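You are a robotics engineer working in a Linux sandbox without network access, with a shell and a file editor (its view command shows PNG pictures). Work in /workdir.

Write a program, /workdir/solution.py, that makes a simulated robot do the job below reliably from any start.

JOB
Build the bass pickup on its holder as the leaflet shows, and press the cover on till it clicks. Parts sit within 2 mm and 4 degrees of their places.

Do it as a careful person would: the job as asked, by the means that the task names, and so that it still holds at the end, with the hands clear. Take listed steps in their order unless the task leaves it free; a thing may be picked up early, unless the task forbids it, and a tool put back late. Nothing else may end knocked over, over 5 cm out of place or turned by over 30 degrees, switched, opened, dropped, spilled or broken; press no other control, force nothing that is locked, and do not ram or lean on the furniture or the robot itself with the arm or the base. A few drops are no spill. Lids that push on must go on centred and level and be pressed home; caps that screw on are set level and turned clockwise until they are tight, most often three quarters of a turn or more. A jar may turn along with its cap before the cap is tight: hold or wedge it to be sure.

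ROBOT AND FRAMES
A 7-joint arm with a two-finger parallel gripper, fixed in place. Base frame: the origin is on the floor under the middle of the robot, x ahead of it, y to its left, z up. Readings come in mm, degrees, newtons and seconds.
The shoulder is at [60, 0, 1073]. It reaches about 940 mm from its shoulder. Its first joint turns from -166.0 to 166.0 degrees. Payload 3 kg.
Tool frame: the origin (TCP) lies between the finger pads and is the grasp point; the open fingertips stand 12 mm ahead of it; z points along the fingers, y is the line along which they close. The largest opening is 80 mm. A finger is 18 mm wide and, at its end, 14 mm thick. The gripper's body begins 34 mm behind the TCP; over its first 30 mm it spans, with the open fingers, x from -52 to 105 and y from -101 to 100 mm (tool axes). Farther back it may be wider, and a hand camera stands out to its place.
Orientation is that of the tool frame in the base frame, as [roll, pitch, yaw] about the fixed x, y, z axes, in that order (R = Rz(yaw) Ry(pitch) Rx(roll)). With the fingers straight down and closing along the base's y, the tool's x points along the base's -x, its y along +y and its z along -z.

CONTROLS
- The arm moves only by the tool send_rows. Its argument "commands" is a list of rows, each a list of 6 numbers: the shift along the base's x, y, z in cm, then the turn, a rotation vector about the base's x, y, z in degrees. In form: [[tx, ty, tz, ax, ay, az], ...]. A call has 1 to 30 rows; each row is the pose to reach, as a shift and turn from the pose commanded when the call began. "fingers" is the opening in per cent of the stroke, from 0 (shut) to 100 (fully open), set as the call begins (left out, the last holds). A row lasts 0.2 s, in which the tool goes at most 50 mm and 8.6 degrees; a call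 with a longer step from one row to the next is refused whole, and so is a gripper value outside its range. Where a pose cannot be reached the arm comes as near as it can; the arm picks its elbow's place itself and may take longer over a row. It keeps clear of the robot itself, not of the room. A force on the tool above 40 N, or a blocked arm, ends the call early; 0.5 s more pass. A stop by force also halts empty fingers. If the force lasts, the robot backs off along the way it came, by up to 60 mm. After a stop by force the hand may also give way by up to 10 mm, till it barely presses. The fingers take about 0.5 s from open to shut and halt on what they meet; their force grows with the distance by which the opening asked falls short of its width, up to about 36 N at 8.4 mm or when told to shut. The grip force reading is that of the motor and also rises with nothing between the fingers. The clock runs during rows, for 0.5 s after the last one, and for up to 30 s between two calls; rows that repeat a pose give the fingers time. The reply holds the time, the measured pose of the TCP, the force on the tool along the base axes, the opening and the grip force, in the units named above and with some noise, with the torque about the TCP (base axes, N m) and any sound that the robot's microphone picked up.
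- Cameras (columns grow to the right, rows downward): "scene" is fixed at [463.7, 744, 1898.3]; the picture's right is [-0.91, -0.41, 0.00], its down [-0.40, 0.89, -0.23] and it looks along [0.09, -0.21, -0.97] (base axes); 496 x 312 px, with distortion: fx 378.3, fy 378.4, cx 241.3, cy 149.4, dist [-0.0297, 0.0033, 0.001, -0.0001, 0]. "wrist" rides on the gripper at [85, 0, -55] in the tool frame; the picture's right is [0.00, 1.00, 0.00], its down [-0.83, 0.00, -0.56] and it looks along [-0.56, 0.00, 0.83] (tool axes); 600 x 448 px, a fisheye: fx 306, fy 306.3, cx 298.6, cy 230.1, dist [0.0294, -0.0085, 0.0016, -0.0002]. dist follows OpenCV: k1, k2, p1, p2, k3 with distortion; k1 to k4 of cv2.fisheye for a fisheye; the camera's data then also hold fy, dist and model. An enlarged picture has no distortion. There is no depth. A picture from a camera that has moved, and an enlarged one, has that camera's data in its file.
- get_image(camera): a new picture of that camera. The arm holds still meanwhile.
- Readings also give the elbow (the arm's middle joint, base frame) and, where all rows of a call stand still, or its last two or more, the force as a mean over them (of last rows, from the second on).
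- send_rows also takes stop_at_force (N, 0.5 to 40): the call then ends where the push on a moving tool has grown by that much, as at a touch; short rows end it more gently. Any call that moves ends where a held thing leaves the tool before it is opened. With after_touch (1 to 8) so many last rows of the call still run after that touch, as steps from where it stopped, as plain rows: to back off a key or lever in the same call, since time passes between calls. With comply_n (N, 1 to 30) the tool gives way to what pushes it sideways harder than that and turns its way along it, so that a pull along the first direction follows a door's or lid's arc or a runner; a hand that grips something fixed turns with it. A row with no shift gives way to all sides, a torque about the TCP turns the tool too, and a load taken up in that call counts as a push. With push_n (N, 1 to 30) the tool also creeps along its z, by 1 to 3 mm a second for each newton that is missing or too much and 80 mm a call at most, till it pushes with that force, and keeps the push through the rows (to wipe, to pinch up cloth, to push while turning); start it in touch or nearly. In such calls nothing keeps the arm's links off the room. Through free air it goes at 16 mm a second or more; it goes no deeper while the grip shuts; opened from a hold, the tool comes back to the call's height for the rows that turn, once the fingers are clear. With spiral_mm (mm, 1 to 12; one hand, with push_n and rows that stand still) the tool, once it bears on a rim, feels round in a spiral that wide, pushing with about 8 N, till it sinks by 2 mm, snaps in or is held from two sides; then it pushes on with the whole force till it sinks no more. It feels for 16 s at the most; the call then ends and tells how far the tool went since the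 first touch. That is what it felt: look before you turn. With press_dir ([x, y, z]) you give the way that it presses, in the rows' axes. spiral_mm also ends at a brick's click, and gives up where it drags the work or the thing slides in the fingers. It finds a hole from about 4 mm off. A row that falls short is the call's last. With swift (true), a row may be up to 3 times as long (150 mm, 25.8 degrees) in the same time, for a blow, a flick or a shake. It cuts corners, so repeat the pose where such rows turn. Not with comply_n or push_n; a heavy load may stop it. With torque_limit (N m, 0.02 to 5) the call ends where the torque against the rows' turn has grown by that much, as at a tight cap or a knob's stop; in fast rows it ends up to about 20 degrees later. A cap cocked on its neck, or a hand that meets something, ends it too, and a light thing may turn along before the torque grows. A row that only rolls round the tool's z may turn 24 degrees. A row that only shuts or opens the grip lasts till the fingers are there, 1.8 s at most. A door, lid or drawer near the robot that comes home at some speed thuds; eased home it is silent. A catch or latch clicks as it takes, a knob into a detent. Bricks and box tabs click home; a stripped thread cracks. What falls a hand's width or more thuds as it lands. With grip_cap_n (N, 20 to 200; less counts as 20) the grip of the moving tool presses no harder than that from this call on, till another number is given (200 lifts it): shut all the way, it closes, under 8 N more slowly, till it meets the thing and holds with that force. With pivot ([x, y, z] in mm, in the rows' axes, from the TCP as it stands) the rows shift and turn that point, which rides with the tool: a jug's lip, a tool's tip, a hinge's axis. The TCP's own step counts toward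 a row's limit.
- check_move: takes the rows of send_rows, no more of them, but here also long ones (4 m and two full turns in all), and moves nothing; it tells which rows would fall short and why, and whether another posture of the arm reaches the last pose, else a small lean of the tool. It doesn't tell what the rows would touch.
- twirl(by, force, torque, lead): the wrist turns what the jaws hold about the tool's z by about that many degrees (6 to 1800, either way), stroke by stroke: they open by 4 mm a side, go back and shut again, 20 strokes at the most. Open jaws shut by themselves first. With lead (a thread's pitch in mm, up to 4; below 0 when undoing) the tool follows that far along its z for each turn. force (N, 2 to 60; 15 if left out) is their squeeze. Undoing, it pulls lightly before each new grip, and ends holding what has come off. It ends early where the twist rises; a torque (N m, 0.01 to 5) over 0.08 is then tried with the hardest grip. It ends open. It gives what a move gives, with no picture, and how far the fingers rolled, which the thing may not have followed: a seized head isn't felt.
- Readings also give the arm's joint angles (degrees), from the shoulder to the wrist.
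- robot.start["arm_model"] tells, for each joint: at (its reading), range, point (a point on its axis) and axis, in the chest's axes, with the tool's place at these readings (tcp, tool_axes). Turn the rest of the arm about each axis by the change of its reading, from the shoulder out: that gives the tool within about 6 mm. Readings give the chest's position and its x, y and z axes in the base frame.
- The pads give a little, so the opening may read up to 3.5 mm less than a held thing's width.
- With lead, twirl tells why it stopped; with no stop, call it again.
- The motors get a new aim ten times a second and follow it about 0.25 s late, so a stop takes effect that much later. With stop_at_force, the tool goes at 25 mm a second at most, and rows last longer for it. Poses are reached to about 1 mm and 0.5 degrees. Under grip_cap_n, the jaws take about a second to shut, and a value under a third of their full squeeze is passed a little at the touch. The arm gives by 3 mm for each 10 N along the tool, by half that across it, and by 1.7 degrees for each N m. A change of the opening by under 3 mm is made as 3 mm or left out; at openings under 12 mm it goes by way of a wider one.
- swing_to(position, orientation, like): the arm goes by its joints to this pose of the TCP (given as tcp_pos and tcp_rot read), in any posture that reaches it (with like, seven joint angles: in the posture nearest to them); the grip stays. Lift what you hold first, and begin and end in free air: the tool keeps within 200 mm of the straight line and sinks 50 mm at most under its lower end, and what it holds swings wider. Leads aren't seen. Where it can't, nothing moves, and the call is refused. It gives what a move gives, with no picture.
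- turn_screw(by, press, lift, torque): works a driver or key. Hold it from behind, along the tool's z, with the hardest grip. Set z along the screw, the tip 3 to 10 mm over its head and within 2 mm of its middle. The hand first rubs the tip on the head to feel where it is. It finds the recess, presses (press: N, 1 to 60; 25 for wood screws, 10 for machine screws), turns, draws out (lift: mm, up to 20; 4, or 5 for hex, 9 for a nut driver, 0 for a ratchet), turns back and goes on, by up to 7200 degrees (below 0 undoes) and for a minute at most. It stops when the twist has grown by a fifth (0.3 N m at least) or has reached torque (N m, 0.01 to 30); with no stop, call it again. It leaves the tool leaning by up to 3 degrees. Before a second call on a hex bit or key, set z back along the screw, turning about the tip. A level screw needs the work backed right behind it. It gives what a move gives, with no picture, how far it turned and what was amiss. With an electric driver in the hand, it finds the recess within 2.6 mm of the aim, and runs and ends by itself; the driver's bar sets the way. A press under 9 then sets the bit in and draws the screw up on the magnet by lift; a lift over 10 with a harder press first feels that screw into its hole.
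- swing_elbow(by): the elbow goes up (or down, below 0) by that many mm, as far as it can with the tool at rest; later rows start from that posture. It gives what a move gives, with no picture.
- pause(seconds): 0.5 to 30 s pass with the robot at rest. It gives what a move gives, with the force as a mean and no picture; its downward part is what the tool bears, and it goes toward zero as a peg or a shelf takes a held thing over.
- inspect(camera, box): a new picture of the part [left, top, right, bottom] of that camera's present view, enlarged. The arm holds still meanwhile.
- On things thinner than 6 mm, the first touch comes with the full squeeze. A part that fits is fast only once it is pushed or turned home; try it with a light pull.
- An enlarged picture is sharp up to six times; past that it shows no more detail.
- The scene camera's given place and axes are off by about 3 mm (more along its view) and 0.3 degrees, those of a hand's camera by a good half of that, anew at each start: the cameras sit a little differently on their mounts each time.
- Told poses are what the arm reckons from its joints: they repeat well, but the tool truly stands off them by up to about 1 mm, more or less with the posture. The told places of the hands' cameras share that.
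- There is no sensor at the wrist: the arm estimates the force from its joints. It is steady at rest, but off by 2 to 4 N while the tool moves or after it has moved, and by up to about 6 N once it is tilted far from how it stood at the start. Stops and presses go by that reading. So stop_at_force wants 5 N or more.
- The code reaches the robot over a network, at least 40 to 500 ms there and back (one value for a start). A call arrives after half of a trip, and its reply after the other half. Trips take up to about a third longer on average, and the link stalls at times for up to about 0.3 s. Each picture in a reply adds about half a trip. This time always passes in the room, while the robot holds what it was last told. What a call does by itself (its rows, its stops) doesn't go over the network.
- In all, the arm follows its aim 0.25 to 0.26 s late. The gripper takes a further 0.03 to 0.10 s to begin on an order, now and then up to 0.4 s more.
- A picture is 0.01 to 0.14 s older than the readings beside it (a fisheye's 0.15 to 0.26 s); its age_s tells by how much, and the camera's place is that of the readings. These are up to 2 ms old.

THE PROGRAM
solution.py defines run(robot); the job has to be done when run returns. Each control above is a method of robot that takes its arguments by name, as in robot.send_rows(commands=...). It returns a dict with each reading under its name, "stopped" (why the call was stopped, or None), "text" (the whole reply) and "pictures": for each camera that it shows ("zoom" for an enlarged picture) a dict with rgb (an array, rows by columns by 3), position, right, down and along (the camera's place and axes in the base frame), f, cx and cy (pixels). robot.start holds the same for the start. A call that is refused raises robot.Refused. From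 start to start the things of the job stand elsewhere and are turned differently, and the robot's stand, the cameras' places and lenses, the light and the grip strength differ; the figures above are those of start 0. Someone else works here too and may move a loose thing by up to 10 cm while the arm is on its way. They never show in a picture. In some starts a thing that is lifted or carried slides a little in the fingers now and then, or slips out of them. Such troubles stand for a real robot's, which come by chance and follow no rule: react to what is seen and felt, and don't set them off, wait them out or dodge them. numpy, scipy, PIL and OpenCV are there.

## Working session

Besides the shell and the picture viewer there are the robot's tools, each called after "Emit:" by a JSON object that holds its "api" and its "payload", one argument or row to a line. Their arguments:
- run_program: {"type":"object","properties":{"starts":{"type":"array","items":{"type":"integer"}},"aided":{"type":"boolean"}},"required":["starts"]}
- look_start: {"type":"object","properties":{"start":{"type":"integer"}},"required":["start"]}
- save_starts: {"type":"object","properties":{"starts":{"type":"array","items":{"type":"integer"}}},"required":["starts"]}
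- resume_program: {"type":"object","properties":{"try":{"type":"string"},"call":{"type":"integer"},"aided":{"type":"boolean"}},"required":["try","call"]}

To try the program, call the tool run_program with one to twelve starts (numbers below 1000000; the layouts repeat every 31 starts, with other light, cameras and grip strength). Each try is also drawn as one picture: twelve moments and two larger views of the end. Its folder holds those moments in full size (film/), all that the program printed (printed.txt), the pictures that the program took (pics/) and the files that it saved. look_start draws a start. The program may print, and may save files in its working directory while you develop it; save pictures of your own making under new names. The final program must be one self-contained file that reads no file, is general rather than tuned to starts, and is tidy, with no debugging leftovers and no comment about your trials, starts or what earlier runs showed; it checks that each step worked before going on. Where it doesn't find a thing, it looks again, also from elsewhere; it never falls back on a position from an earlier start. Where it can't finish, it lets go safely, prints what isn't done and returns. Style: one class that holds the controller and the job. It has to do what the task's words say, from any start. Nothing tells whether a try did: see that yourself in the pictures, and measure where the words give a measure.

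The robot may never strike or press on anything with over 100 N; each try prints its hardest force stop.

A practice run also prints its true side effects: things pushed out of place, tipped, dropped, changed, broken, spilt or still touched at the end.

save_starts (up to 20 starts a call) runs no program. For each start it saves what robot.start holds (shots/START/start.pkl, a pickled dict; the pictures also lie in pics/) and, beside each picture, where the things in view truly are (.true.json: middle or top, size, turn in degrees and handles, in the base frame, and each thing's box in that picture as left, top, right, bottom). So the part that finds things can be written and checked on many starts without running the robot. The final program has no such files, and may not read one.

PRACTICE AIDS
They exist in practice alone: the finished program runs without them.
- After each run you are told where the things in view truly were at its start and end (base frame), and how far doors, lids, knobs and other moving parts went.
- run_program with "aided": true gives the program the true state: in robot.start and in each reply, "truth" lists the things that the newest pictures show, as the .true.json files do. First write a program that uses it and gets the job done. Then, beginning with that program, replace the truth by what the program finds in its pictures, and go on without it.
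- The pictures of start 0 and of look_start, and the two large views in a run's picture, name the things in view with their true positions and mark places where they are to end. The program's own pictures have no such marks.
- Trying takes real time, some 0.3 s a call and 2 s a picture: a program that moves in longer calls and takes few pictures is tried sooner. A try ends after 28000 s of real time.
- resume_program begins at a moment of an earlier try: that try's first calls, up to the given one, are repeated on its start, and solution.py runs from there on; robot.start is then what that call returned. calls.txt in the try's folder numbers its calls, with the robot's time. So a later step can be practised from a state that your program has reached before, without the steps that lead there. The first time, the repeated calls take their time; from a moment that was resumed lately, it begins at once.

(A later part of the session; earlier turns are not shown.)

```bash
cd /workdir; cat tmp/wrap.py; cat tmp/ed.py; nproc
```

```text
# dev wrapper: loads src/*.py, logs calls and views to log.txt / log.pkl
import sys,glob,pickle,time,os,traceback
def load_program():
    G={'__name__':'prog'}
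    src=''.join(open(f).read() for f in sorted(glob.glob('/workdir/src/*.py')))
    open('program.py','w').write(src)
    exec(compile(src,'program.py','exec'),G); return G
def run(robot,hook=None):
    G=load_program(); np=G['np']; G['cv2'].setNumThreads(1); B=G['PickupBuilder']; np.set_printoptions(precision=1,suppress=True,linewidth=200)
    log=[]; views=[]; t0=time.time(); me=[]; out=open('log.txt','w'); depth=[0]; calls=[0]
    def P(T): return f"[{T[0,3]:.1f} {T[1,3]:.1f} {T[2,3]:.1f} h{G['heading'](T[:3,0]):.1f} t{G['tilt'](T):.1f}]"
    def say(*a): print(f"{me[0].reply['time_s']:.0f}" if me else '',*a,flush=True,file=out)
    def loud(*a): say('!!',*a); print(f"{me[0].reply['time_s']:.0f}" if me else '',*[str(x)[:110] for x in a])
    G['print']=loud
    def wrap(name,after=None,before=None):
        if not hasattr(B,name): return
        f=getattr(B,name)
        def g(self,*a,**k):
            me[:]=[self]
            if before: before(self,*a,**k)
            r=f(self,*a,**k)
            if after: after(self,r,*a,**k)
            return r
        setattr(B,name,g)
    last=[None]; ins=robot.inspect
    def inspect(**k):
        r=ins(**k); last[0]=r.get('truth'); return r
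    robot.inspect=inspect
    sw=robot.swing_to
    def swing_to(**k):
        try: return sw(**k)
        except robot.Refused as e:
            say('  REFUSED',np.array(k['position']),np.array(k['orientation']),'like',np.array(k['like']),'from',me[0].joints,str(e)[:260]); raise
    robot.swing_to=swing_to
    NAMES={'baseplate':'pickup baseplate','magnet':'bar magnet','coil':'wound coil','pole piece':'pole piece','cover':'pickup cover'}
    def err(form,T,k,R):
        c=[np.array(t['centre']) for t in views[k]['truth'] or [] if t['name']==NAMES.get(form.name) and 'centre' in t]
        if not c: return ''
        m=G['middle'](form,T); return 'E '+str(R@min((m-x for x in c),key=G['norm']))
    def zoomed(s,v,box):
        v.k=len(views); views.append(dict(truth=last[0],rgb=v.rgb,T=v.T,f=v.f,centre=v.centre,tool=s.tool,opening=s.opening,time=s.reply['time_s']))
    wrap('zoom',zoomed)
    def fitter(name,get):
        f=G[name]
        def g(*a,**k):
            c=time.process_time(); depth[0]+=1; r=f(*a,**k); depth[0]-=1
            if depth[0]: return r
            form,start,vs,covers,extra=get(*a,**k); ks=[v.k for v in vs]
            log.append(dict(name=form.name,kind=name,views=ks,T=r.T,score=r.score,start=start,covers=[(c_.shape.name,c_.T) for c_ in list(covers)+vs[-1].covers[3:]],**extra))
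            d=G['step_between'](start,r.T); R=me[0].tool[:3,:3]; x=G['unit'](np.cross(R[:,1],[0,0,-1])); R=np.array([x,np.cross([0,0,1],x),[0,0,1]])
            say(f' fit#{len(log)-1} {name[4:8]} {form.name[:4]} v{ks} {r.score:.2f} {P(r.T)} d',np.r_[R@d[:3],R@d[3:]],err(form,r.T,ks[-1],R)); return r
        G[name]=g
    fitter('best_fit',lambda form,starts,vs,spread,covers=(),*a,**k:(form,starts[0],vs,covers,{}))
    fitter('fit_resting',lambda part,vs,covers=(),rough=False:(part.shape,part.T,vs,covers,dict(rough=rough,eye=part.eye)))
    fitter('fit_held',lambda part,tool,v:(part.shape,tool@part.in_hand,[v],(),dict(in_hand=part.in_hand,tool=tool)))
    wrap('survey',lambda s,r,*a,**k: (say('survey v%d'%(len(views)-4),' '.join(f"{p.shape.name[:4]}{P(p.T)}{p.score:.2f}" for p in s.loose)),state(s,'survey')))
    wrap('find_fixtures',lambda s,r: say('fixtures',[P(p.T) for p in s.fixtures],s.camera[:3,3]))
    def noted(s,reply,aim=None,touching=False):
        if aim is None: return
        calls[0]+=1
        for l in reply['text'].splitlines():
            if 'leant' in l: loud(l)
        extra=[l for l in reply['text'].splitlines() if any(w in l.lower() for w in ('heard',))]
        if reply['stopped'] or extra: say('  stop' if reply['stopped'] else '  snd',np.array(reply['tcp_pos']),'F',np.array(reply['force']),'w',reply['grip_width'],(reply['stopped'] or '')[11:].split(';')[0][:70],*extra)
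    wrap('note',None,noted)
    wrap('try_swing',lambda s,r,q,T=None,*a,**k: say('  swing',P(s.aim),q.round().astype(int),'off',(s.joints-q).round()[[0,2]],'room',s.arm_room([q,s.joints]).round()))
    wrap('feel',lambda s,r,goal,*a,**k: say('  feel left %.1f'%r,'F',np.array(s.reply['force'])))
    def lined(s,r,goal): say('  lined',G['step_between'](goal,s.tool@s.held.in_hand).round(2).tolist(),'calls',calls[0]-lined.n)
    wrap('line_up',lined,lambda s,g: setattr(lined,'n',calls[0]))
    def pitch(T): return round(np.degrees(np.arctan2(T[2,0],-T[2,2])))
    states=[]
    def state(s,what):
        rec=lambda L:[(p.shape.name,p.T,getattr(p,'eye',None)) for p in L]
        states.append(dict(what=what,time=s.reply['time_s'],joints=s.joints,fixtures=rec(s.fixtures),built=rec(s.built),loose=rec(s.loose)))
    wrap('plan',lambda s,r,part,*a,**k: (state(s,'plan'),say(f'plan st{len(states)-1}',part.shape.name,r and (P(r.tool),'w',r.way.width,'p',pitch(r.tool),round(float(r.cost),1),r.opening))))
    wrap('take',lambda s,r,part,pick,v: say('TOOK',part.shape.name,'w',s.opening))
    wrap('sits',lambda s,r,part,*a: say('SITS',part.shape.name,r) if r else loud('not seated',part.shape.name))
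    wrap('put_down',None,lambda s: loud('put_down',s.held.shape.name))
    wrap('drag',None,lambda s,touch,pull: loud('drag',pull,'p',pitch(touch.tool),'r%.0f'%np.degrees(np.arcsin(touch.tool[2,1])),'room %.0f'%s.arm_room(touch.posture)[0]))
    def sent(s,r,steps,*a,**k):
        room=s.arm_room(s.joints)[0]
        if room<30 or G['norm'](G['step_between'](s.aim,s.tool)[:3])>3: say('   sent',np.array(steps[-1],float)[:3],'err',G['step_between'](s.aim,s.tool)[:3],'q',s.joints.round().astype(int),'room %.0f'%room,'F',np.array(s.reply['force']))
    wrap('send',sent)
    wrap('advance',None,lambda s: say('-- advance',len(s.built)))
    if hook: hook(G,B,wrap,say,P)
    try: G['run'](robot)
    except Exception: traceback.print_exc(file=out); print(traceback.format_exc()[-300:])
    finally:
        pickle.dump(dict(log=log,views=views,states=states,start={k:v for k,v in robot.start.items()}),open('log.pkl','wb'))
        loud(f'built {len(me[0].built)} real {time.time()-t0:.0f}s cpu {time.process_time():.0f}s views {len(views)}')
def sub(f,*pairs):
    p='/workdir/src/'+f+'.py'; s=open(p).read()
    for a,b in zip(pairs[::2],pairs[1::2]):
        if isinstance(a,tuple):
            assert s.count(a[0])==1,(f,a[0],s.count(a[0])); i=s.index(a[0]); j=s.index(a[1],i+1); s=s[:i]+b+s[j:]
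        else:
            assert s.count(a)==1,(f,a,s.count(a)); s=s.replace(a,b)
    open(p,'w').write(s)
2
```

```bash
cd /workdir; cat solution.py | head -80; ls runs | tail -30
```

```text
import sys
sys.path.insert(0, '/workdir/tmp')
from wrap import run
029_start170
029_start171
029_start172
029_start173
030_start186
030_start187
030_start188
030_start189
030_start193
030_start194
030_start197
030_start205
031_start186
031_start194
031_start205
032_start194
033_start194
034_start194
035_start194
036_start186
036_start194
036_start207
036_start208
036_start209
036_start210
036_start211
036_start212
036_start213
036_start215
036_start216
```

Emit:
{"api": "run_program", "payload": {
  "starts": [217,218,219,220,221,222,223,224,225,226,227,228],
  "aided": true
}}

```text
start 217: the program ran to its end; ended at 672 s after 335 calls; force stops 0; side effects: none; picture: runs/037_start217/film.png
truly, at the start (base frame, mm): pickup baseplate middle [411.0, 430.0, 925.0], turned -70.0 degrees; bar magnet middle [650.0, 438.0, 903.0], turned -113.0 degrees; wound coil middle [713.0, 399.0, 907.0], turned -5.0 degrees; pole piece middle [546.0, 416.0, 909.0], turned 153.0 degrees; pole piece middle [566.0, 560.0, 915.0], turned -12.0 degrees; pole piece middle [479.0, 411.0, 909.0], turned 117.0 degrees; pole piece middle [470.0, 560.0, 909.0], turned -60.0 degrees; pickup cover middle [720.0, 517.0, 912.0], turned 18.0 degrees; pickup parts board middle [415.0, 512.0, 908.0], turned 180.0 degrees
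truly, at the end (base frame, mm): pickup baseplate middle [566.0, 512.0, 930.0], turned 0.0 degrees; wound coil middle [566.0, 512.0, 937.0], turned 0.0 degrees; pole piece middle [556.0, 513.0, 940.0], turned -177.0 degrees; pole piece middle [595.0, 513.0, 940.0], turned -105.0 degrees; pole piece middle [576.0, 513.0, 940.0], turned 149.0 degrees; pole piece middle [538.0, 513.0, 940.0], turned -60.0 degrees; pickup cover middle [566.0, 512.0, 936.0], turned 0.0 degrees; pickup parts board middle [415.0, 512.0, 908.0], turned 180.0 degrees; leaflet middle [555.0, 258.0, 1033.0], turned 180.0 degrees; blue bar clamp handle middle [559.0, 659.0, 747.0], turned to -0.0 degrees (shut 0.0, open 360.0); blue bar clamp pad middle [654.0, 659.0, 747.0], slid to -0.0 (shut 0.0, open 25.0); blue bar clamp jaw middle [615.0, 659.0, 734.0], slid to 0.0 (shut 0.0, open 420.0); fret spacing card middle [949.0, 501.0, 902.0], turned 118.0 degrees; blue bar clamp middle [740.0, 659.0, 734.0], turned 180.0 degrees; grey bar clamp handle middle [539.0, 669.0, 608.0], turned to 0.0 degrees (shut 0.0, open 360.0); outer handscrew handle middle [945.0, 323.0, 926.0], turned to -0.0 degrees (shut 0.0, open 360.0)
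truly, parts that move: outer handscrew handle turns from 0 (shut) to 360 (open) degrees: -0 at the start, -0 to -0 on the way, -0 at the end; blue bar clamp handle turns from 0 (shut) to 360 (open) degrees: -0 at the start, -0 to -0 on the way, -0 at the end; blue bar clamp jaw slides from 0 (shut) to 420 (open) mm: 0 at the start, 0 to 0 on the way, 0 at the end; blue bar clamp pad slides from 0 (shut) to 25 (open) mm: -0 at the start, -0 to -0 on the way, -0 at the end; grey bar clamp handle turns from 0 (shut) to 360 (open) degrees: 0 at the start, 0 to 0 on the way, 0 at the end; grey bar clamp jaw slides from 0 (shut) to 420 (open) mm: 0 at the start, 0 to 0 on the way, 0 at the end; handscrew jaw turns from -12 (shut) to 38 (open) degrees: -0 at the start, -0 to -0 on the way, -0 at the end
174 drag [-48.5  35.3   0. ] p 15 r-20 room 43
501 Trying again: the pole piece is not where it was.
669 The pickup is built, and its cover has clicked home.
672 built 8 real 1595s cpu 270s views 67

start 218: the program ran to its end; ended at 557 s after 296 calls; force stops 0; side effects: none; picture: runs/037_start218/film.png
truly, at the start (base frame, mm): pickup baseplate middle [640.0, 168.0, 925.0], turned -4.0 degrees; bar magnet middle [718.0, 121.0, 903.0], turned 47.0 degrees; wound coil middle [762.0, 94.0, 907.0], turned -104.0 degrees; pole piece middle [593.0, -8.0, 909.0], turned -99.0 degrees; pole piece middle [602.0, 47.0, 909.0], turned 61.0 degrees; pole piece middle [619.0, 25.0, 909.0], turned 66.0 degrees; pole piece middle [679.0, -14.0, 909.0], turned -52.0 degrees; pickup cover middle [779.0, -94.0, 912.0], turned 146.0 degrees; leaflet middle [542.0, -162.0, 1033.0], turned 138.0 degrees
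truly, at the end (base frame, mm): pickup baseplate middle [691.0, 34.0, 930.0], turned -45.0 degrees; wound coil middle [691.0, 34.0, 937.0], turned -45.0 degrees; pole piece middle [670.0, 54.0, 940.0], turned -65.0 degrees; pole piece middle [711.0, 14.0, 940.0], turned 31.0 degrees; pole piece middle [697.0, 27.0, 940.0], turned 124.0 degrees; pole piece middle [684.0, 41.0, 940.0], turned -143.0 degrees; pickup cover middle [691.0, 34.0, 936.0], turned 135.0 degrees; pickup parts board middle [578.0, 142.0, 908.0], turned 130.0 degrees; leaflet middle [542.0, -162.0, 1033.0], turned 138.0 degrees; blue bar clamp handle middle [790.0, 142.0, 747.0], turned to -0.0 degrees (shut 0.0, open 360.0); blue bar clamp pad middle [858.0, 74.0, 747.0], slid to -0.0 (shut 0.0, open 25.0); blue bar clamp jaw middle [831.0, 102.0, 734.0], slid to 0.0 (shut 0.0, open 420.0); fret spacing card middle [954.0, -246.0, 902.0], turned 73.0 degrees; blue bar clamp middle [919.0, 14.0, 734.0], turned 135.0 degrees; grey bar clamp handle middle [783.0, 163.0, 608.0], turned to 0.0 degrees (shut 0.0, open 360.0); grey bar clamp pad middle [851.0, 96.0, 608.0], slid to 0.0 (shut 0.0, open 25.0)
truly, parts that move: blue bar clamp handle turns from 0 (shut) to 360 (open) degrees: -0 at the start, -0 to -0 on the way, -0 at the end; blue bar clamp pad slides from 0 (shut) to 25 (open) mm: -0 at the start, -0 to -0 on the way, -0 at the end; blue bar clamp jaw slides from 0 (shut) to 420 (open) mm: 0 at the start, 0 to 0 on the way, 0 at the end; grey bar clamp handle turns from 0 (shut) to 360 (open) degrees: 0 at the start, 0 to 0 on the way, 0 at the end; grey bar clamp jaw slides from 0 (shut) to 420 (open) mm: 0 at the start, 0 to 0 on the way, 0 at the end; grey bar clamp pad slides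 from 0 (shut) to 25 (open) mm: 0 at the start, 0 to 0 on the way, 0 at the end; outer handscrew handle turns from 0 (shut) to 360 (open) degrees: -0 at the start, -0 to -0 on the way, -0 at the end; handscrew jaw turns from -12 (shut) to 38 (open) degrees: -0 at the start, -0 to -0 on the way, -0 at the end
555 The pickup is built, and its cover has clicked home.
557 built 8 real 1499s cpu 227s views 55

start 219: the program ran to its end; ended at 541 s after 290 calls; force stops 0; side effects: none; picture: runs/037_start219/film.png
truly, at the start (base frame, mm): pickup baseplate middle [460.0, 558.0, 920.0], turned 162.0 degrees; bar magnet middle [499.0, 375.0, 903.0], turned -131.0 degrees; wound coil middle [515.0, 569.0, 907.0], turned -73.0 degrees; pole piece middle [665.0, 516.0, 909.0], turned 55.0 degrees; pole piece middle [580.0, 534.0, 909.0], turned 158.0 degrees; pole piece middle [378.0, 442.0, 918.0], turned 156.0 degrees; pole piece middle [377.0, 335.0, 909.0], turned -69.0 degrees; pickup cover middle [665.0, 423.0, 912.0], turned -90.0 degrees; leaflet middle [501.0, 209.0, 1033.0], turned -178.0 degrees
truly, at the end (base frame, mm): pickup baseplate middle [516.0, 462.0, 930.0], turned 180.0 degrees; wound coil middle [516.0, 462.0, 937.0], turned 0.0 degrees; pole piece middle [545.0, 462.0, 940.0], turned 140.0 degrees; pole piece middle [526.0, 462.0, 940.0], turned -161.0 degrees; pole piece middle [488.0, 462.0, 940.0], turned 140.0 degrees; pole piece middle [507.0, 462.0, 940.0], turned -130.0 degrees; pickup cover middle [516.0, 462.0, 936.0], turned 0.0 degrees; pickup parts board middle [377.0, 471.0, 908.0], turned 171.0 degrees; leaflet middle [501.0, 209.0, 1033.0], turned -178.0 degrees; blue bar clamp handle middle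 [509.0, 609.0, 747.0], turned to -0.0 degrees (shut 0.0, open 360.0); blue bar clamp pad middle [604.0, 609.0, 747.0], slid to -0.0 (shut 0.0, open 25.0); blue bar clamp jaw middle [565.0, 609.0, 734.0], slid to 0.0 (shut 0.0, open 420.0); fret spacing card middle [899.0, 451.0, 902.0], turned 118.0 degrees; blue bar clamp middle [690.0, 609.0, 734.0], turned 180.0 degrees; grey bar clamp handle middle [489.0, 619.0, 608.0], turned to 0.0 degrees (shut 0.0, open 360.0); grey bar clamp pad middle [584.0, 619.0, 608.0], slid to 0.0 (shut 0.0, open 25.0)
truly, parts that move: blue bar clamp handle turns from 0 (shut) to 360 (open) degrees: -0 at the start, -0 to -0 on the way, -0 at the end; blue bar clamp jaw slides from 0 (shut) to 420 (open) mm: 0 at the start, 0 to 0 on the way, 0 at the end; blue bar clamp pad slides from 0 (shut) to 25 (open) mm: -0 at the start, -0 to -0 on the way, -0 at the end; grey bar clamp handle turns from 0 (shut) to 360 (open) degrees: 0 at the start, 0 to 0 on the way, 0 at the end; grey bar clamp pad slides from 0 (shut) to 25 (open) mm: 0 at the start, 0 to 0 on the way, 0 at the end; grey bar clamp jaw slides from 0 (shut) to 420 (open) mm: 0 at the start, 0 to 0 on the way, 0 at the end; outer handscrew handle turns from 0 (shut) to 360 (open) degrees: -0 at the start, -0 to -0 on the way, -0 at the end; handscrew jaw turns from -12 (shut) to 38 (open) degrees: -0 at the start, -0 to -0 on the way, -0 at the end
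538 The pickup is built, and its cover has clicked home.
541 built 8 real 1508s cpu 222s views 56

start 220: the program ran to its end; ended at 558 s after 277 calls; force stops 0; side effects: none; picture: runs/037_start220/film.png
truly, at the start (base frame, mm): pickup baseplate middle [311.0, 563.0, 919.0], turned 24.0 degrees; bar magnet middle [492.0, 537.0, 903.0], turned -176.0 degrees; wound coil middle [622.0, 491.0, 907.0], turned -22.0 degrees; pole piece middle [616.0, 403.0, 909.0], turned -10.0 degrees; pole piece middle [558.0, 438.0, 909.0], turned -63.0 degrees; pole piece middle [413.0, 328.0, 909.0], turned 110.0 degrees; pole piece middle [472.0, 343.0, 909.0], turned 115.0 degrees; pickup cover middle [723.0, 366.0, 912.0], turned 172.0 degrees; pickup parts board middle [326.0, 468.0, 908.0], turned -174.0 degrees; leaflet middle [455.0, 208.0, 1033.0], turned 180.0 degrees
truly, at the end (base frame, mm): pickup baseplate middle [466.0, 462.0, 930.0], turned 0.0 degrees; wound coil middle [466.0, 462.0, 937.0], turned 0.0 degrees; pole piece middle [494.0, 462.0, 940.0], turned 6.0 degrees; pole piece middle [456.0, 462.0, 940.0], turned -76.0 degrees; pole piece middle [437.0, 461.0, 940.0], turned 170.0 degrees; pole piece middle [475.0, 462.0, 940.0], turned 174.0 degrees; pickup cover middle [466.0, 462.0, 936.0], turned 180.0 degrees; pickup parts board middle [326.0, 468.0, 908.0], turned -174.0 degrees; leaflet middle [455.0, 208.0, 1033.0], turned 180.0 degrees; blue bar clamp handle middle [459.0, 609.0, 747.0], turned to -0.0 degrees (shut 0.0, open 360.0); blue bar clamp pad middle [554.0, 609.0, 747.0], slid to -0.0 (shut 0.0, open 25.0); blue bar clamp jaw middle [515.0, 609.0, 734.0], slid to 0.0 (shut 0.0, open 420.0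); fret spacing card middle [849.0, 451.0, 902.0], turned 118.0 degrees; blue bar clamp middle [640.0, 609.0, 734.0], turned 180.0 degrees; grey bar clamp handle middle [439.0, 619.0, 608.0], turned to 0.0 degrees (shut 0.0, open 360.0); grey bar clamp pad middle [534.0, 619.0, 608.0], slid to 0.0 (shut 0.0, open 25.0)
truly, parts that move: blue bar clamp handle turns from 0 (shut) to 360 (open) degrees: -0 at the start, -0 to -0 on the way, -0 at the end; blue bar clamp pad slides from 0 (shut) to 25 (open) mm: -0 at the start, -0 to -0 on the way, -0 at the end; blue bar clamp jaw slides from 0 (shut) to 420 (open) mm: 0 at the start, 0 to 0 on the way, 0 at the end; grey bar clamp handle turns from 0 (shut) to 360 (open) degrees: 0 at the start, 0 to 0 on the way, 0 at the end; grey bar clamp jaw slides from 0 (shut) to 420 (open) mm: 0 at the start, 0 to 0 on the way, 0 at the end; grey bar clamp pad slides from 0 (shut) to 25 (open) mm: 0 at the start, 0 to 0 on the way, 0 at the end; outer handscrew handle turns from 0 (shut) to 360 (open) degrees: -0 at the start, -0 to -0 on the way, -0 at the end; handscrew jaw turns from -12 (shut) to 38 (open) degrees: -0 at the start, -0 to -0 on the way, -0 at the end
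555 The pickup is built, and its cover has clicked home.
558 built 8 real 1523s cpu 221s views 55

start 221: the program ran to its end; ended at 704 s after 362 calls; force stops 0; side effects: none; picture: runs/037_start221/film.png
truly, at the start (base frame, mm): pickup baseplate middle [566.0, 381.0, 911.0], turned 145.0 degrees; bar magnet middle [589.0, 539.0, 903.0], turned -176.0 degrees; wound coil middle [764.0, 367.0, 907.0], turned -97.0 degrees; pole piece middle [374.0, 475.0, 918.0], turned 96.0 degrees; pole piece middle [355.0, 531.0, 918.0], turned -108.0 degrees; pole piece middle [477.0, 512.0, 909.0], turned -145.0 degrees; pickup cover middle [728.0, 459.0, 912.0], turned -161.0 degrees; leaflet middle [505.0, 208.0, 1033.0], turned 180.0 degrees
truly, at the end (base frame, mm): pickup baseplate middle [515.0, 462.0, 930.0], turned 180.0 degrees; wound coil middle [516.0, 462.0, 937.0], turned 0.0 degrees; pole piece middle [487.0, 462.0, 940.0], turned 80.0 degrees; pole piece middle [544.0, 462.0, 940.0], turned 80.0 degrees; pole piece middle [506.0, 462.0, 940.0], turned -125.0 degrees; pole piece middle [525.0, 462.0, 940.0], turned 125.0 degrees; pickup cover middle [515.0, 462.0, 936.0], turned 180.0 degrees; pickup parts board middle [372.0, 427.0, 908.0], turned 177.0 degrees; leaflet middle [505.0, 208.0, 1033.0], turned 180.0 degrees; blue bar clamp handle middle [509.0, 609.0, 747.0], turned to -0.0 degrees (shut 0.0, open 360.0); blue bar clamp pad middle [604.0, 609.0, 747.0], slid to -0.0 (shut 0.0, open 25.0); blue bar clamp jaw middle [565.0, 609.0, 734.0], slid to 0.0 (shut 0.0, open 420.0); fret spacing card middle [899.0, 451.0, 902.0], turned 118.0 degrees; blue bar clamp middle [690.0, 609.0, 734.0], turned 180.0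 degrees; grey bar clamp handle middle [489.0, 619.0, 608.0], turned to 0.0 degrees (shut 0.0, open 360.0); grey bar clamp pad middle [584.0, 619.0, 608.0], slid to 0.0 (shut 0.0, open 25.0)
truly, parts that move: blue bar clamp pad slides from 0 (shut) to 25 (open) mm: -0 at the start, -0 to -0 on the way, -0 at the end; blue bar clamp handle turns from 0 (shut) to 360 (open) degrees: -0 at the start, -0 to -0 on the way, -0 at the end; blue bar clamp jaw slides from 0 (shut) to 420 (open) mm: 0 at the start, 0 to 0 on the way, 0 at the end; outer handscrew handle turns from 0 (shut) to 360 (open) degrees: -0 at the start, -0 to -0 on the way, -0 at the end; grey bar clamp pad slides from 0 (shut) to 25 (open) mm: 0 at the start, 0 to 0 on the way, 0 at the end; grey bar clamp handle turns from 0 (shut) to 360 (open) degrees: 0 at the start, 0 to 0 on the way, 0 at the end; grey bar clamp jaw slides from 0 (shut) to 420 (open) mm: 0 at the start, 0 to 0 on the way, 0 at the end; handscrew jaw turns from -12 (shut) to 38 (open) degrees: -0 at the start, -0 to -0 on the way, -0 at the end
174 not seated magnet
237 drag [-58.7  12.5   0. ] p 35 r20 room 45
701 The pickup is built, and its cover has clicked home.
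704 built 8 real 1734s cpu 273s views 67

start 222: the program ran to its end; ended at 687 s after 319 calls; force stops 0; side effects: none; picture: runs/037_start222/film.png
truly, at the start (base frame, mm): pickup baseplate middle [298.0, 472.0, 908.0], turned -46.0 degrees; bar magnet middle [203.0, 567.0, 920.0], turned 138.0 degrees; wound coil middle [617.0, 458.0, 907.0], turned 143.0 degrees; pole piece middle [442.0, 513.0, 909.0], turned 172.0 degrees; pole piece middle [411.0, 429.0, 909.0], turned 146.0 degrees; pole piece middle [485.0, 569.0, 909.0], turned -21.0 degrees; pole piece middle [410.0, 613.0, 909.0], turned 126.0 degrees; pickup cover middle [592.0, 556.0, 912.0], turned -34.0 degrees; leaflet middle [351.0, 300.0, 1033.0], turned 180.0 degrees; outer handscrew handle middle [745.0, 373.0, 926.0], turned to -0.0 degrees (shut 0.0, open 360.0)
truly, at the end (base frame, mm): pickup baseplate middle [365.0, 562.0, 930.0], turned 0.0 degrees; wound coil middle [366.0, 562.0, 937.0], turned 180.0 degrees; pole piece middle [394.0, 562.0, 940.0], turned -170.0 degrees; pole piece middle [337.0, 562.0, 940.0], turned -172.0 degrees; pole piece middle [356.0, 562.0, 940.0], turned -20.0 degrees; pole piece middle [375.0, 562.0, 940.0], turned 50.0 degrees; pickup cover middle [365.0, 562.0, 936.0], turned 0.0 degrees; pickup parts board middle [210.0, 562.0, 908.0], turned 175.0 degrees; leaflet middle [351.0, 300.0, 1033.0], turned 180.0 degrees; blue bar clamp handle middle [359.0, 709.0, 747.0], turned to -0.0 degrees (shut 0.0, open 360.0); blue bar clamp jaw middle [415.0, 709.0, 734.0], slid to 0.0 (shut 0.0, open 420.0); fret spacing card middle [749.0, 551.0, 902.0], turned 118.0 degrees; blue bar clamp middle [540.0, 709.0, 734.0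], turned 180.0 degrees; grey bar clamp handle middle [339.0, 719.0, 608.0], turned to 0.0 degrees (shut 0.0, open 360.0); outer handscrew handle middle [745.0, 373.0, 926.0], turned to -0.0 degrees (shut 0.0, open 360.0); grey bar clamp jaw middle [395.0, 719.0, 594.0], slid to 0.0 (shut 0.0, open 420.0)
truly, parts that move: outer handscrew handle turns from 0 (shut) to 360 (open) degrees: -0 at the start, -0 to -0 on the way, -0 at the end; blue bar clamp handle turns from 0 (shut) to 360 (open) degrees: -0 at the start, -0 to -0 on the way, -0 at the end; blue bar clamp jaw slides from 0 (shut) to 420 (open) mm: 0 at the start, 0 to 0 on the way, 0 at the end; grey bar clamp handle turns from 0 (shut) to 360 (open) degrees: 0 at the start, 0 to 0 on the way, 0 at the end; grey bar clamp jaw slides from 0 (shut) to 420 (open) mm: 0 at the start, 0 to 0 on the way, 0 at the end; handscrew jaw turns from -12 (shut) to 38 (open) degrees: -0 at the start, -0 to -0 on the way, -0 at the end; inner handscrew handle turns from 0 (shut) to 360 (open) degrees: -0 at the start, -0 to -0 on the way, -0 at the end
532 drag [-72.8 -52.9   0. ] p 15 r20 room 35
684 The pickup is built, and its cover has clicked home.
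687 built 8 real 1688s cpu 259s views 61

start 223: the program ran to its end; ended at 867 s after 384 calls; force stops 1, the hardest at 40 N; side effects: none; picture: runs/037_start223/film.png
truly, at the start (base frame, mm): pickup baseplate middle [280.0, 672.0, 925.0], turned -83.0 degrees; bar magnet middle [507.0, 542.0, 903.0], turned 144.0 degrees; wound coil middle [618.0, 542.0, 907.0], turned 142.0 degrees; pole piece middle [374.0, 706.0, 909.0], turned -65.0 degrees; pole piece middle [412.0, 687.0, 905.0], turned 1.0 degrees; pole piece middle [261.0, 520.0, 909.0], turned -137.0 degrees; pole piece middle [361.0, 555.0, 909.0], turned -153.0 degrees; pickup cover middle [600.0, 690.0, 912.0], turned 138.0 degrees; leaflet middle [405.0, 358.0, 1033.0], turned 180.0 degrees; pickup parts board middle [266.0, 635.0, 908.0], turned -173.0 degrees
truly, at the end (base frame, mm): pickup baseplate middle [416.0, 612.0, 930.0], turned 180.0 degrees; wound coil middle [416.0, 612.0, 937.0], turned -180.0 degrees; pole piece middle [425.0, 612.0, 940.0], turned -79.0 degrees; pole piece middle [407.0, 612.0, 940.0], turned 14.0 degrees; pole piece middle [388.0, 612.0, 940.0], turned -62.0 degrees; pole piece middle [444.0, 612.0, 940.0], turned -80.0 degrees; pickup cover middle [416.0, 612.0, 936.0], turned -180.0 degrees; pickup parts board middle [266.0, 635.0, 908.0], turned -173.0 degrees; leaflet middle [405.0, 358.0, 1033.0], turned 180.0 degrees; blue bar clamp handle middle [409.0, 759.0, 747.0], turned to -0.0 degrees (shut 0.0, open 360.0); blue bar clamp pad middle [505.0, 759.0, 747.0], slid to -0.0 (shut 0.0, open 25.0); blue bar clamp jaw middle [465.0, 759.0, 734.0], slid to 0.0 (shut 0.0, open 420.0); fret spacing card middle [799.0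, 601.0, 902.0], turned 118.0 degrees; blue bar clamp middle [590.0, 759.0, 734.0], turned 180.0 degrees; grey bar clamp handle middle [389.0, 769.0, 608.0], turned to 0.0 degrees (shut 0.0, open 360.0); grey bar clamp pad middle [485.0, 769.0, 608.0], slid to 0.0 (shut 0.0, open 25.0)
truly, parts that move: blue bar clamp handle turns from 0 (shut) to 360 (open) degrees: -0 at the start, -0 to -0 on the way, -0 at the end; blue bar clamp jaw slides from 0 (shut) to 420 (open) mm: 0 at the start, 0 to 0 on the way, 0 at the end; blue bar clamp pad slides from 0 (shut) to 25 (open) mm: -0 at the start, -0 to -0 on the way, -0 at the end; grey bar clamp handle turns from 0 (shut) to 360 (open) degrees: 0 at the start, 0 to 0 on the way, 0 at the end; grey bar clamp jaw slides from 0 (shut) to 420 (open) mm: 0 at the start, 0 to 0 on the way, 0 at the end; grey bar clamp pad slides from 0 (shut) to 25 (open) mm: 0 at the start, 0 to 0 on the way, 0 at the end; outer handscrew handle turns from 0 (shut) to 360 (open) degrees: -0 at the start, -0 to -0 on the way, -0 at the end; handscrew jaw turns from -12 (shut) to 38 (open) degrees: -0 at the start, -0 to -0 on the way, -0 at the end
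186 drag [-88.  -18.7   0. ] p 15 r20 room 23
550 put_down pole piece
645 drag [-45.  -77.9   0. ] p 45 r8 room 13
727 drag [ -9.4 -89.5   0. ] p 15 r20 room 24
864 The pickup is built, and its cover has clicked home.
867 built 8 real 1921s cpu 347s views 77

start 224: the program ran to its end; ended at 599 s after 317 calls; force stops 0; side effects: none; picture: runs/037_start224/film.png
truly, at the start (base frame, mm): pickup baseplate middle [649.0, 469.0, 922.0], turned 80.0 degrees; bar magnet middle [407.0, 533.0, 903.0], turned -123.0 degrees; wound coil middle [626.0, 453.0, 907.0], turned -132.0 degrees; pole piece middle [291.0, 438.0, 918.0], turned -19.0 degrees; pole piece middle [548.0, 563.0, 909.0], turned 162.0 degrees; pole piece middle [419.0, 351.0, 909.0], turned -175.0 degrees; pole piece middle [395.0, 331.0, 909.0], turned 3.0 degrees; pickup cover middle [500.0, 360.0, 912.0], turned 167.0 degrees; leaflet middle [455.0, 208.0, 1033.0], turned 180.0 degrees; pickup parts board middle [307.0, 453.0, 908.0], turned 174.0 degrees
truly, at the end (base frame, mm): pickup baseplate middle [465.0, 462.0, 930.0], turned 180.0 degrees; wound coil middle [465.0, 463.0, 937.0], turned 180.0 degrees; pole piece middle [437.0, 463.0, 940.0], turned -34.0 degrees; pole piece middle [494.0, 462.0, 940.0], turned -124.0 degrees; pole piece middle [475.0, 463.0, 940.0], turned 140.0 degrees; pole piece middle [456.0, 463.0, 940.0], turned -57.0 degrees; pickup cover middle [465.0, 462.0, 936.0], turned 180.0 degrees; pickup parts board middle [307.0, 453.0, 908.0], turned 174.0 degrees; leaflet middle [454.0, 207.0, 1033.0], turned 180.0 degrees; blue bar clamp handle middle [458.0, 609.0, 747.0], turned to -0.0 degrees (shut 0.0, open 360.0); blue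 bar clamp pad middle [554.0, 609.0, 747.0], slid to -0.0 (shut 0.0, open 25.0); blue bar clamp jaw middle [515.0, 610.0, 734.0], slid to 0.0 (shut 0.0, open 420.0); fret spacing card middle [848.0, 451.0, 902.0], turned 118.0 degrees; blue bar clamp middle [640.0, 610.0, 734.0], turned -180.0 degrees; grey bar clamp handle middle [438.0, 619.0, 608.0], turned to 0.0 degrees (shut 0.0, open 360.0); outer handscrew handle middle [845.0, 273.0, 926.0], turned to -0.0 degrees (shut 0.0, open 360.0)
truly, parts that move: outer handscrew handle turns from 0 (shut) to 360 (open) degrees: -0 at the start, -0 to -0 on the way, -0 at the end; handscrew jaw turns from -12 (shut) to 38 (open) degrees: -0 at the start, -0 to -0 on the way, -0 at the end; blue bar clamp pad slides from 0 (shut) to 25 (open) mm: -0 at the start, -0 to -0 on the way, -0 at the end; inner handscrew handle turns from 0 (shut) to 360 (open) degrees: -0 at the start, -0 to -0 on the way, -0 at the end; blue bar clamp jaw slides from 0 (shut) to 420 (open) mm: 0 at the start, 0 to 0 on the way, 0 at the end; blue bar clamp handle turns from 0 (shut) to 360 (open) degrees: -0 at the start, -0 to -0 on the way, -0 at the end; grey bar clamp handle turns from 0 (shut) to 360 (open) degrees: 0 at the start, 0 to 0 on the way, 0 at the end
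460 drag [-88.   18.7   0. ] p 15 r-20 room 50
596 The pickup is built, and its cover has clicked home.
599 built 8 real 1543s cpu 251s views 61

start 225: the program ran to its end; ended at 843 s after 434 calls; force stops 0; side effects: none; picture: runs/037_start225/film.png
truly, at the start (base frame, mm): pickup baseplate middle [377.0, 672.0, 913.0], turned -30.0 degrees; bar magnet middle [284.0, 597.0, 920.0], turned -90.0 degrees; wound coil middle [556.0, 663.0, 907.0], turned 18.0 degrees; pole piece middle [296.0, 536.0, 918.0], turned 114.0 degrees; pole piece middle [383.0, 543.0, 905.0], turned 91.0 degrees; pickup cover middle [640.0, 491.0, 912.0], turned -23.0 degrees
truly, at the end (base frame, mm): pickup baseplate middle [465.0, 562.0, 930.0], turned 0.0 degrees; wound coil middle [465.0, 563.0, 937.0], turned 0.0 degrees; pole piece middle [456.0, 562.0, 940.0], turned 83.0 degrees; pole piece middle [475.0, 563.0, 940.0], turned -41.0 degrees; pole piece middle [494.0, 563.0, 940.0], turned -164.0 degrees; pole piece middle [437.0, 562.0, 940.0], turned -14.0 degrees; pickup cover middle [465.0, 562.0, 936.0], turned 0.0 degrees; pickup parts board middle [315.0, 562.0, 908.0], turned 180.0 degrees; leaflet middle [458.0, 310.0, 1033.0], turned 180.0 degrees; blue bar clamp handle middle [459.0, 709.0, 747.0], turned to -0.0 degrees (shut 0.0, open 360.0); blue bar clamp pad middle [554.0, 709.0, 747.0], slid to -0.0 (shut 0.0, open 25.0); blue bar clamp jaw middle [515.0, 709.0, 734.0], slid to 0.0 (shut 0.0, open 420.0); fret spacing card middle [849.0, 551.0, 902.0], turned 118.0 degrees; blue bar clamp middle [640.0, 709.0, 734.0], turned 180.0 degrees; grey bar clamp handle middle [439.0, 719.0, 608.0], turned to 0.0 degrees (shut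 0.0, open 360.0); grey bar clamp pad middle [535.0, 719.0, 608.0], slid to 0.0 (shut 0.0, open 25.0)
truly, parts that move: blue bar clamp handle turns from 0 (shut) to 360 (open) degrees: -0 at the start, -0 to -0 on the way, -0 at the end; blue bar clamp pad slides from 0 (shut) to 25 (open) mm: -0 at the start, -0 to -0 on the way, -0 at the end; blue bar clamp jaw slides from 0 (shut) to 420 (open) mm: 0 at the start, 0 to 0 on the way, 0 at the end; grey bar clamp handle turns from 0 (shut) to 360 (open) degrees: 0 at the start, 0 to 0 on the way, 0 at the end; grey bar clamp pad slides from 0 (shut) to 25 (open) mm: 0 at the start, 0 to 0 on the way, 0 at the end; grey bar clamp jaw slides from 0 (shut) to 420 (open) mm: 0 at the start, 0 to 0 on the way, 0 at the end; outer handscrew handle turns from 0 (shut) to 360 (open) degrees: -0 at the start, -0 to -0 on the way, -0 at the end; handscrew jaw turns from -12 (shut) to 38 (open) degrees: -0 at the start, -0 to -0 on the way, -0 at the end
94 put_down baseplate
310 Trying again: the arm cannot take the planned posture.
521 Trying again: the pole piece cannot be reached.
595 Trying again: the fingers missed the pole piece.
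624 Trying again: the pole piece cannot be reached.
700 put_down pole piece
840 The pickup is built, and its cover has clicked home.
843 built 8 real 1905s cpu 324s views 86

start 226: the program ran to its end; ended at 672 s after 344 calls; force stops 0; side effects: none; picture: runs/037_start226/film.png
truly, at the start (base frame, mm): pickup baseplate middle [361.0, 528.0, 917.0], turned 72.0 degrees; bar magnet middle [409.0, 358.0, 903.0], turned 9.0 degrees; wound coil middle [544.0, 364.0, 907.0], turned -29.0 degrees; pickup cover middle [692.0, 414.0, 912.0], turned -122.0 degrees; leaflet middle [455.0, 208.0, 1033.0], turned 180.0 degrees
truly, at the end (base frame, mm): pickup baseplate middle [465.0, 462.0, 930.0], turned 0.0 degrees; wound coil middle [466.0, 463.0, 937.0], turned 0.0 degrees; pole piece middle [457.0, 463.0, 940.0], turned 102.0 degrees; pole piece middle [475.0, 463.0, 940.0], turned 68.0 degrees; pole piece middle [438.0, 463.0, 940.0], turned -136.0 degrees; pole piece middle [495.0, 463.0, 940.0], turned -38.0 degrees; pickup cover middle [465.0, 462.0, 936.0], turned 0.0 degrees; pickup parts board middle [298.0, 482.0, 908.0], turned -178.0 degrees; leaflet middle [455.0, 208.0, 1033.0], turned 180.0 degrees; blue bar clamp handle middle [458.0, 609.0, 747.0], turned to -0.0 degrees (shut 0.0, open 360.0); blue bar clamp pad middle [554.0, 609.0, 747.0], slid to -0.0 (shut 0.0, open 25.0); blue bar clamp jaw middle [515.0, 610.0, 734.0], slid to 0.0 (shut 0.0, open 420.0); fret spacing card middle [848.0, 451.0, 902.0], turned 118.0 degrees; blue bar clamp middle [640.0, 610.0, 734.0], turned -180.0 degrees; grey bar clamp handle middle [438.0, 619.0, 608.0], turned to 0.0 degrees (shut 0.0, open 360.0); outer handscrew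 handle middle [845.0, 273.0, 926.0], turned to -0.0 degrees (shut 0.0, open 360.0)
truly, parts that move: blue bar clamp handle turns from 0 (shut) to 360 (open) degrees: -0 at the start, -0 to -0 on the way, -0 at the end; blue bar clamp pad slides from 0 (shut) to 25 (open) mm: -0 at the start, -0 to -0 on the way, -0 at the end; blue bar clamp jaw slides from 0 (shut) to 420 (open) mm: 0 at the start, 0 to 0 on the way, 0 at the end; grey bar clamp handle turns from 0 (shut) to 360 (open) degrees: 0 at the start, 0 to 0 on the way, 0 at the end; grey bar clamp jaw slides from 0 (shut) to 420 (open) mm: 0 at the start, 0 to 0 on the way, 0 at the end; outer handscrew handle turns from 0 (shut) to 360 (open) degrees: -0 at the start, -0 to -0 on the way, -0 at the end; handscrew jaw turns from -12 (shut) to 38 (open) degrees: -0 at the start, -0 to -0 on the way, -0 at the end; inner handscrew handle turns from 0 (shut) to 360 (open) degrees: -0 at the start, -0 to -0 on the way, -0 at the end
153 put_down magnet
565 Trying again: the part slipped out of the fingers.
669 The pickup is built, and its cover has clicked home.
672 built 8 real 1667s cpu 270s views 68

start 227: the program ran to its end; ended at 513 s after 284 calls; force stops 0; side effects: none; picture: runs/037_start227/film.png
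truly, at the start (base frame, mm): pickup baseplate middle [571.0, 236.0, 908.0], turned -168.0 degrees; bar magnet middle [415.0, 173.0, 919.0], turned 52.0 degrees; wound coil middle [476.0, 573.0, 907.0], turned 87.0 degrees; pole piece middle [579.0, 370.0, 909.0], turned -158.0 degrees; pole piece middle [605.0, 335.0, 909.0], turned -73.0 degrees; pole piece middle [490.0, 484.0, 909.0], turned -7.0 degrees; pole piece middle [568.0, 340.0, 909.0], turned -104.0 degrees; pickup cover middle [402.0, 343.0, 912.0], turned 72.0 degrees; pickup parts board middle [488.0, 165.0, 908.0], turned -90.0 degrees; leaflet middle [742.0, 305.0, 1033.0], turned -90.0 degrees
truly, at the end (base frame, mm): pickup baseplate middle [488.0, 315.0, 930.0], turned -90.0 degrees; wound coil middle [488.0, 315.0, 937.0], turned 90.0 degrees; pole piece middle [489.0, 325.0, 940.0], turned -169.0 degrees; pole piece middle [488.0, 306.0, 940.0], turned -117.0 degrees; pole piece middle [489.0, 287.0, 940.0], turned -40.0 degrees; pole piece middle [489.0, 344.0, 940.0], turned -118.0 degrees; pickup cover middle [488.0, 315.0, 936.0], turned 90.0 degrees; pickup parts board middle [488.0, 165.0, 908.0], turned -90.0 degrees; leaflet middle [742.0, 305.0, 1033.0], turned -90.0 degrees; blue bar clamp handle middle [341.0, 308.0, 747.0], turned to -0.0 degrees (shut 0.0, open 360.0); blue bar clamp pad middle [341.0, 404.0, 747.0], slid to -0.0 (shut 0.0, open 25.0); blue bar clamp jaw middle [340.0, 365.0, 734.0], slid to 0.0 (shut 0.0, open 420.0); fret spacing card middle [499.0, 698.0, 902.0], turned -152.0 degrees; blue bar clamp middle [340.0, 490.0, 734.0], turned -90.0 degrees; grey bar clamp handle middle [331.0, 288.0, 608.0], turned to 0.0 degrees (shut 0.0, open 360.0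); grey bar clamp pad middle [331.0, 384.0, 608.0], slid to 0.0 (shut 0.0, open 25.0)
truly, parts that move: outer handscrew handle turns from 0 (shut) to 360 (open) degrees: -0 at the start, -0 to -0 on the way, -0 at the end; blue bar clamp handle turns from 0 (shut) to 360 (open) degrees: -0 at the start, -0 to -0 on the way, -0 at the end; blue bar clamp jaw slides from 0 (shut) to 420 (open) mm: 0 at the start, 0 to 0 on the way, 0 at the end; blue bar clamp pad slides from 0 (shut) to 25 (open) mm: -0 at the start, -0 to -0 on the way, -0 at the end; grey bar clamp handle turns from 0 (shut) to 360 (open) degrees: 0 at the start, 0 to 0 on the way, 0 at the end; grey bar clamp jaw slides from 0 (shut) to 420 (open) mm: 0 at the start, 0 to 0 on the way, 0 at the end; grey bar clamp pad slides from 0 (shut) to 25 (open) mm: 0 at the start, 0 to 0 on the way, 0 at the end; handscrew jaw turns from -12 (shut) to 38 (open) degrees: -0 at the start, -0 to -0 on the way, -0 at the end
510 The pickup is built, and its cover has clicked home.
513 built 8 real 1461s cpu 218s views 55

start 228: the program ran to its end; ended at 695 s after 362 calls; force stops 0; side effects: none; picture: runs/037_start228/film.png
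truly, at the start (base frame, mm): pickup baseplate middle [326.0, 450.0, 925.0], turned 136.0 degrees; bar magnet middle [434.0, 588.0, 903.0], turned -68.0 degrees; wound coil middle [680.0, 437.0, 907.0], turned -26.0 degrees; pole piece middle [442.0, 390.0, 909.0], turned 17.0 degrees; pole piece middle [593.0, 450.0, 909.0], turned 142.0 degrees; pole piece middle [614.0, 377.0, 909.0], turned 112.0 degrees; pole piece middle [558.0, 568.0, 909.0], turned 124.0 degrees; pickup cover middle [759.0, 543.0, 912.0], turned 119.0 degrees; leaflet middle [505.0, 258.0, 1033.0], turned 180.0 degrees
truly, at the end (base frame, mm): pickup baseplate middle [515.0, 512.0, 930.0], turned 180.0 degrees; wound coil middle [516.0, 513.0, 937.0], turned 0.0 degrees; pole piece middle [487.0, 513.0, 940.0], turned 77.0 degrees; pole piece middle [525.0, 513.0, 940.0], turned 160.0 degrees; pole piece middle [506.0, 513.0, 940.0], turned 169.0 degrees; pole piece middle [544.0, 512.0, 940.0], turned 64.0 degrees; pickup cover middle [515.0, 512.0, 936.0], turned 180.0 degrees; pickup parts board middle [350.0, 499.0, 908.0], turned 178.0 degrees; leaflet middle [505.0, 258.0, 1033.0], turned 180.0 degrees; blue bar clamp handle middle [508.0, 659.0, 747.0], turned to -0.0 degrees (shut 0.0, open 360.0); blue bar clamp pad middle [604.0, 659.0, 747.0], slid to -0.0 (shut 0.0, open 25.0); blue bar clamp jaw middle [565.0, 660.0, 734.0], slid to 0.0 (shut 0.0, open 420.0); fret spacing card middle [898.0, 501.0, 902.0], turned 118.0 degrees; blue bar clamp middle [690.0, 660.0, 734.0], turned -180.0 degrees; grey bar clamp handle middle [488.0, 669.0, 608.0], turned to 0.0 degrees (shut 0.0, open 360.0); grey bar clamp pad middle [584.0, 669.0, 608.0], slid to 0.0 (shut 0.0, open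 25.0)
truly, parts that move: blue bar clamp handle turns from 0 (shut) to 360 (open) degrees: -0 at the start, -0 to -0 on the way, -0 at the end; blue bar clamp pad slides from 0 (shut) to 25 (open) mm: -0 at the start, -0 to -0 on the way, -0 at the end; blue bar clamp jaw slides from 0 (shut) to 420 (open) mm: 0 at the start, 0 to 0 on the way, 0 at the end; grey bar clamp handle turns from 0 (shut) to 360 (open) degrees: 0 at the start, 0 to 0 on the way, 0 at the end; grey bar clamp jaw slides from 0 (shut) to 420 (open) mm: 0 at the start, 0 to 0 on the way, 0 at the end; grey bar clamp pad slides from 0 (shut) to 25 (open) mm: 0 at the start, 0 to 0 on the way, 0 at the end; outer handscrew handle turns from 0 (shut) to 360 (open) degrees: -0 at the start, -0 to -0 on the way, -0 at the end; handscrew jaw turns from -12 (shut) to 38 (open) degrees: -0 at the start, -0 to -0 on the way, -0 at the end
491 drag [-72.8 -52.9   0. ] p 45 r20 room 17
563 drag [-30. -52.   0.] p 15 r20 room 44
692 The pickup is built, and its cover has clicked home.
695 built 8 real 1724s cpu 294s views 67
```

```bash
cd /workdir; rm -rf tmp/src_ctx8; cp -r src tmp/src_ctx8; grep -n -E "stop|!!" runs/037_start223/log.txt | cut -c1-200 | tail -40
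```

```text
57:186 !! drag [-88.  -18.7   0. ] p 15 r20 room 23
59:218   stop [622.3 506.1 945.1] F [ 0.7 -0.1  0.6] w 79.4 row 17: the force on the tool changed by as much as was asked
168:550 !! put_down pole piece
203:645 !! drag [-45.  -77.9   0. ] p 45 r8 room 13
209:685   stop [590.  662.  944.2] F [-0.5  1.2  0.8] w 79.8 row 17: the force on the tool changed by as much as was asked
228:727 !! drag [ -9.4 -89.5   0. ] p 15 r20 room 24
230:759   stop [598.2 604.8 954.3] F [0.3 1.2 2.4] w 79.8 row 16: the force on the tool changed by as much as was asked
266:859   stop [416.5 612.4 960. ] F [0.3 0.1 1.1] w 13.3 row 19: the force on the tool passed its limit at 40 N (the readings a heard: snap
268:864 !! The pickup is built, and its cover has clicked home.
269:867 !! built 8 real 1921s cpu 347s views 77
```

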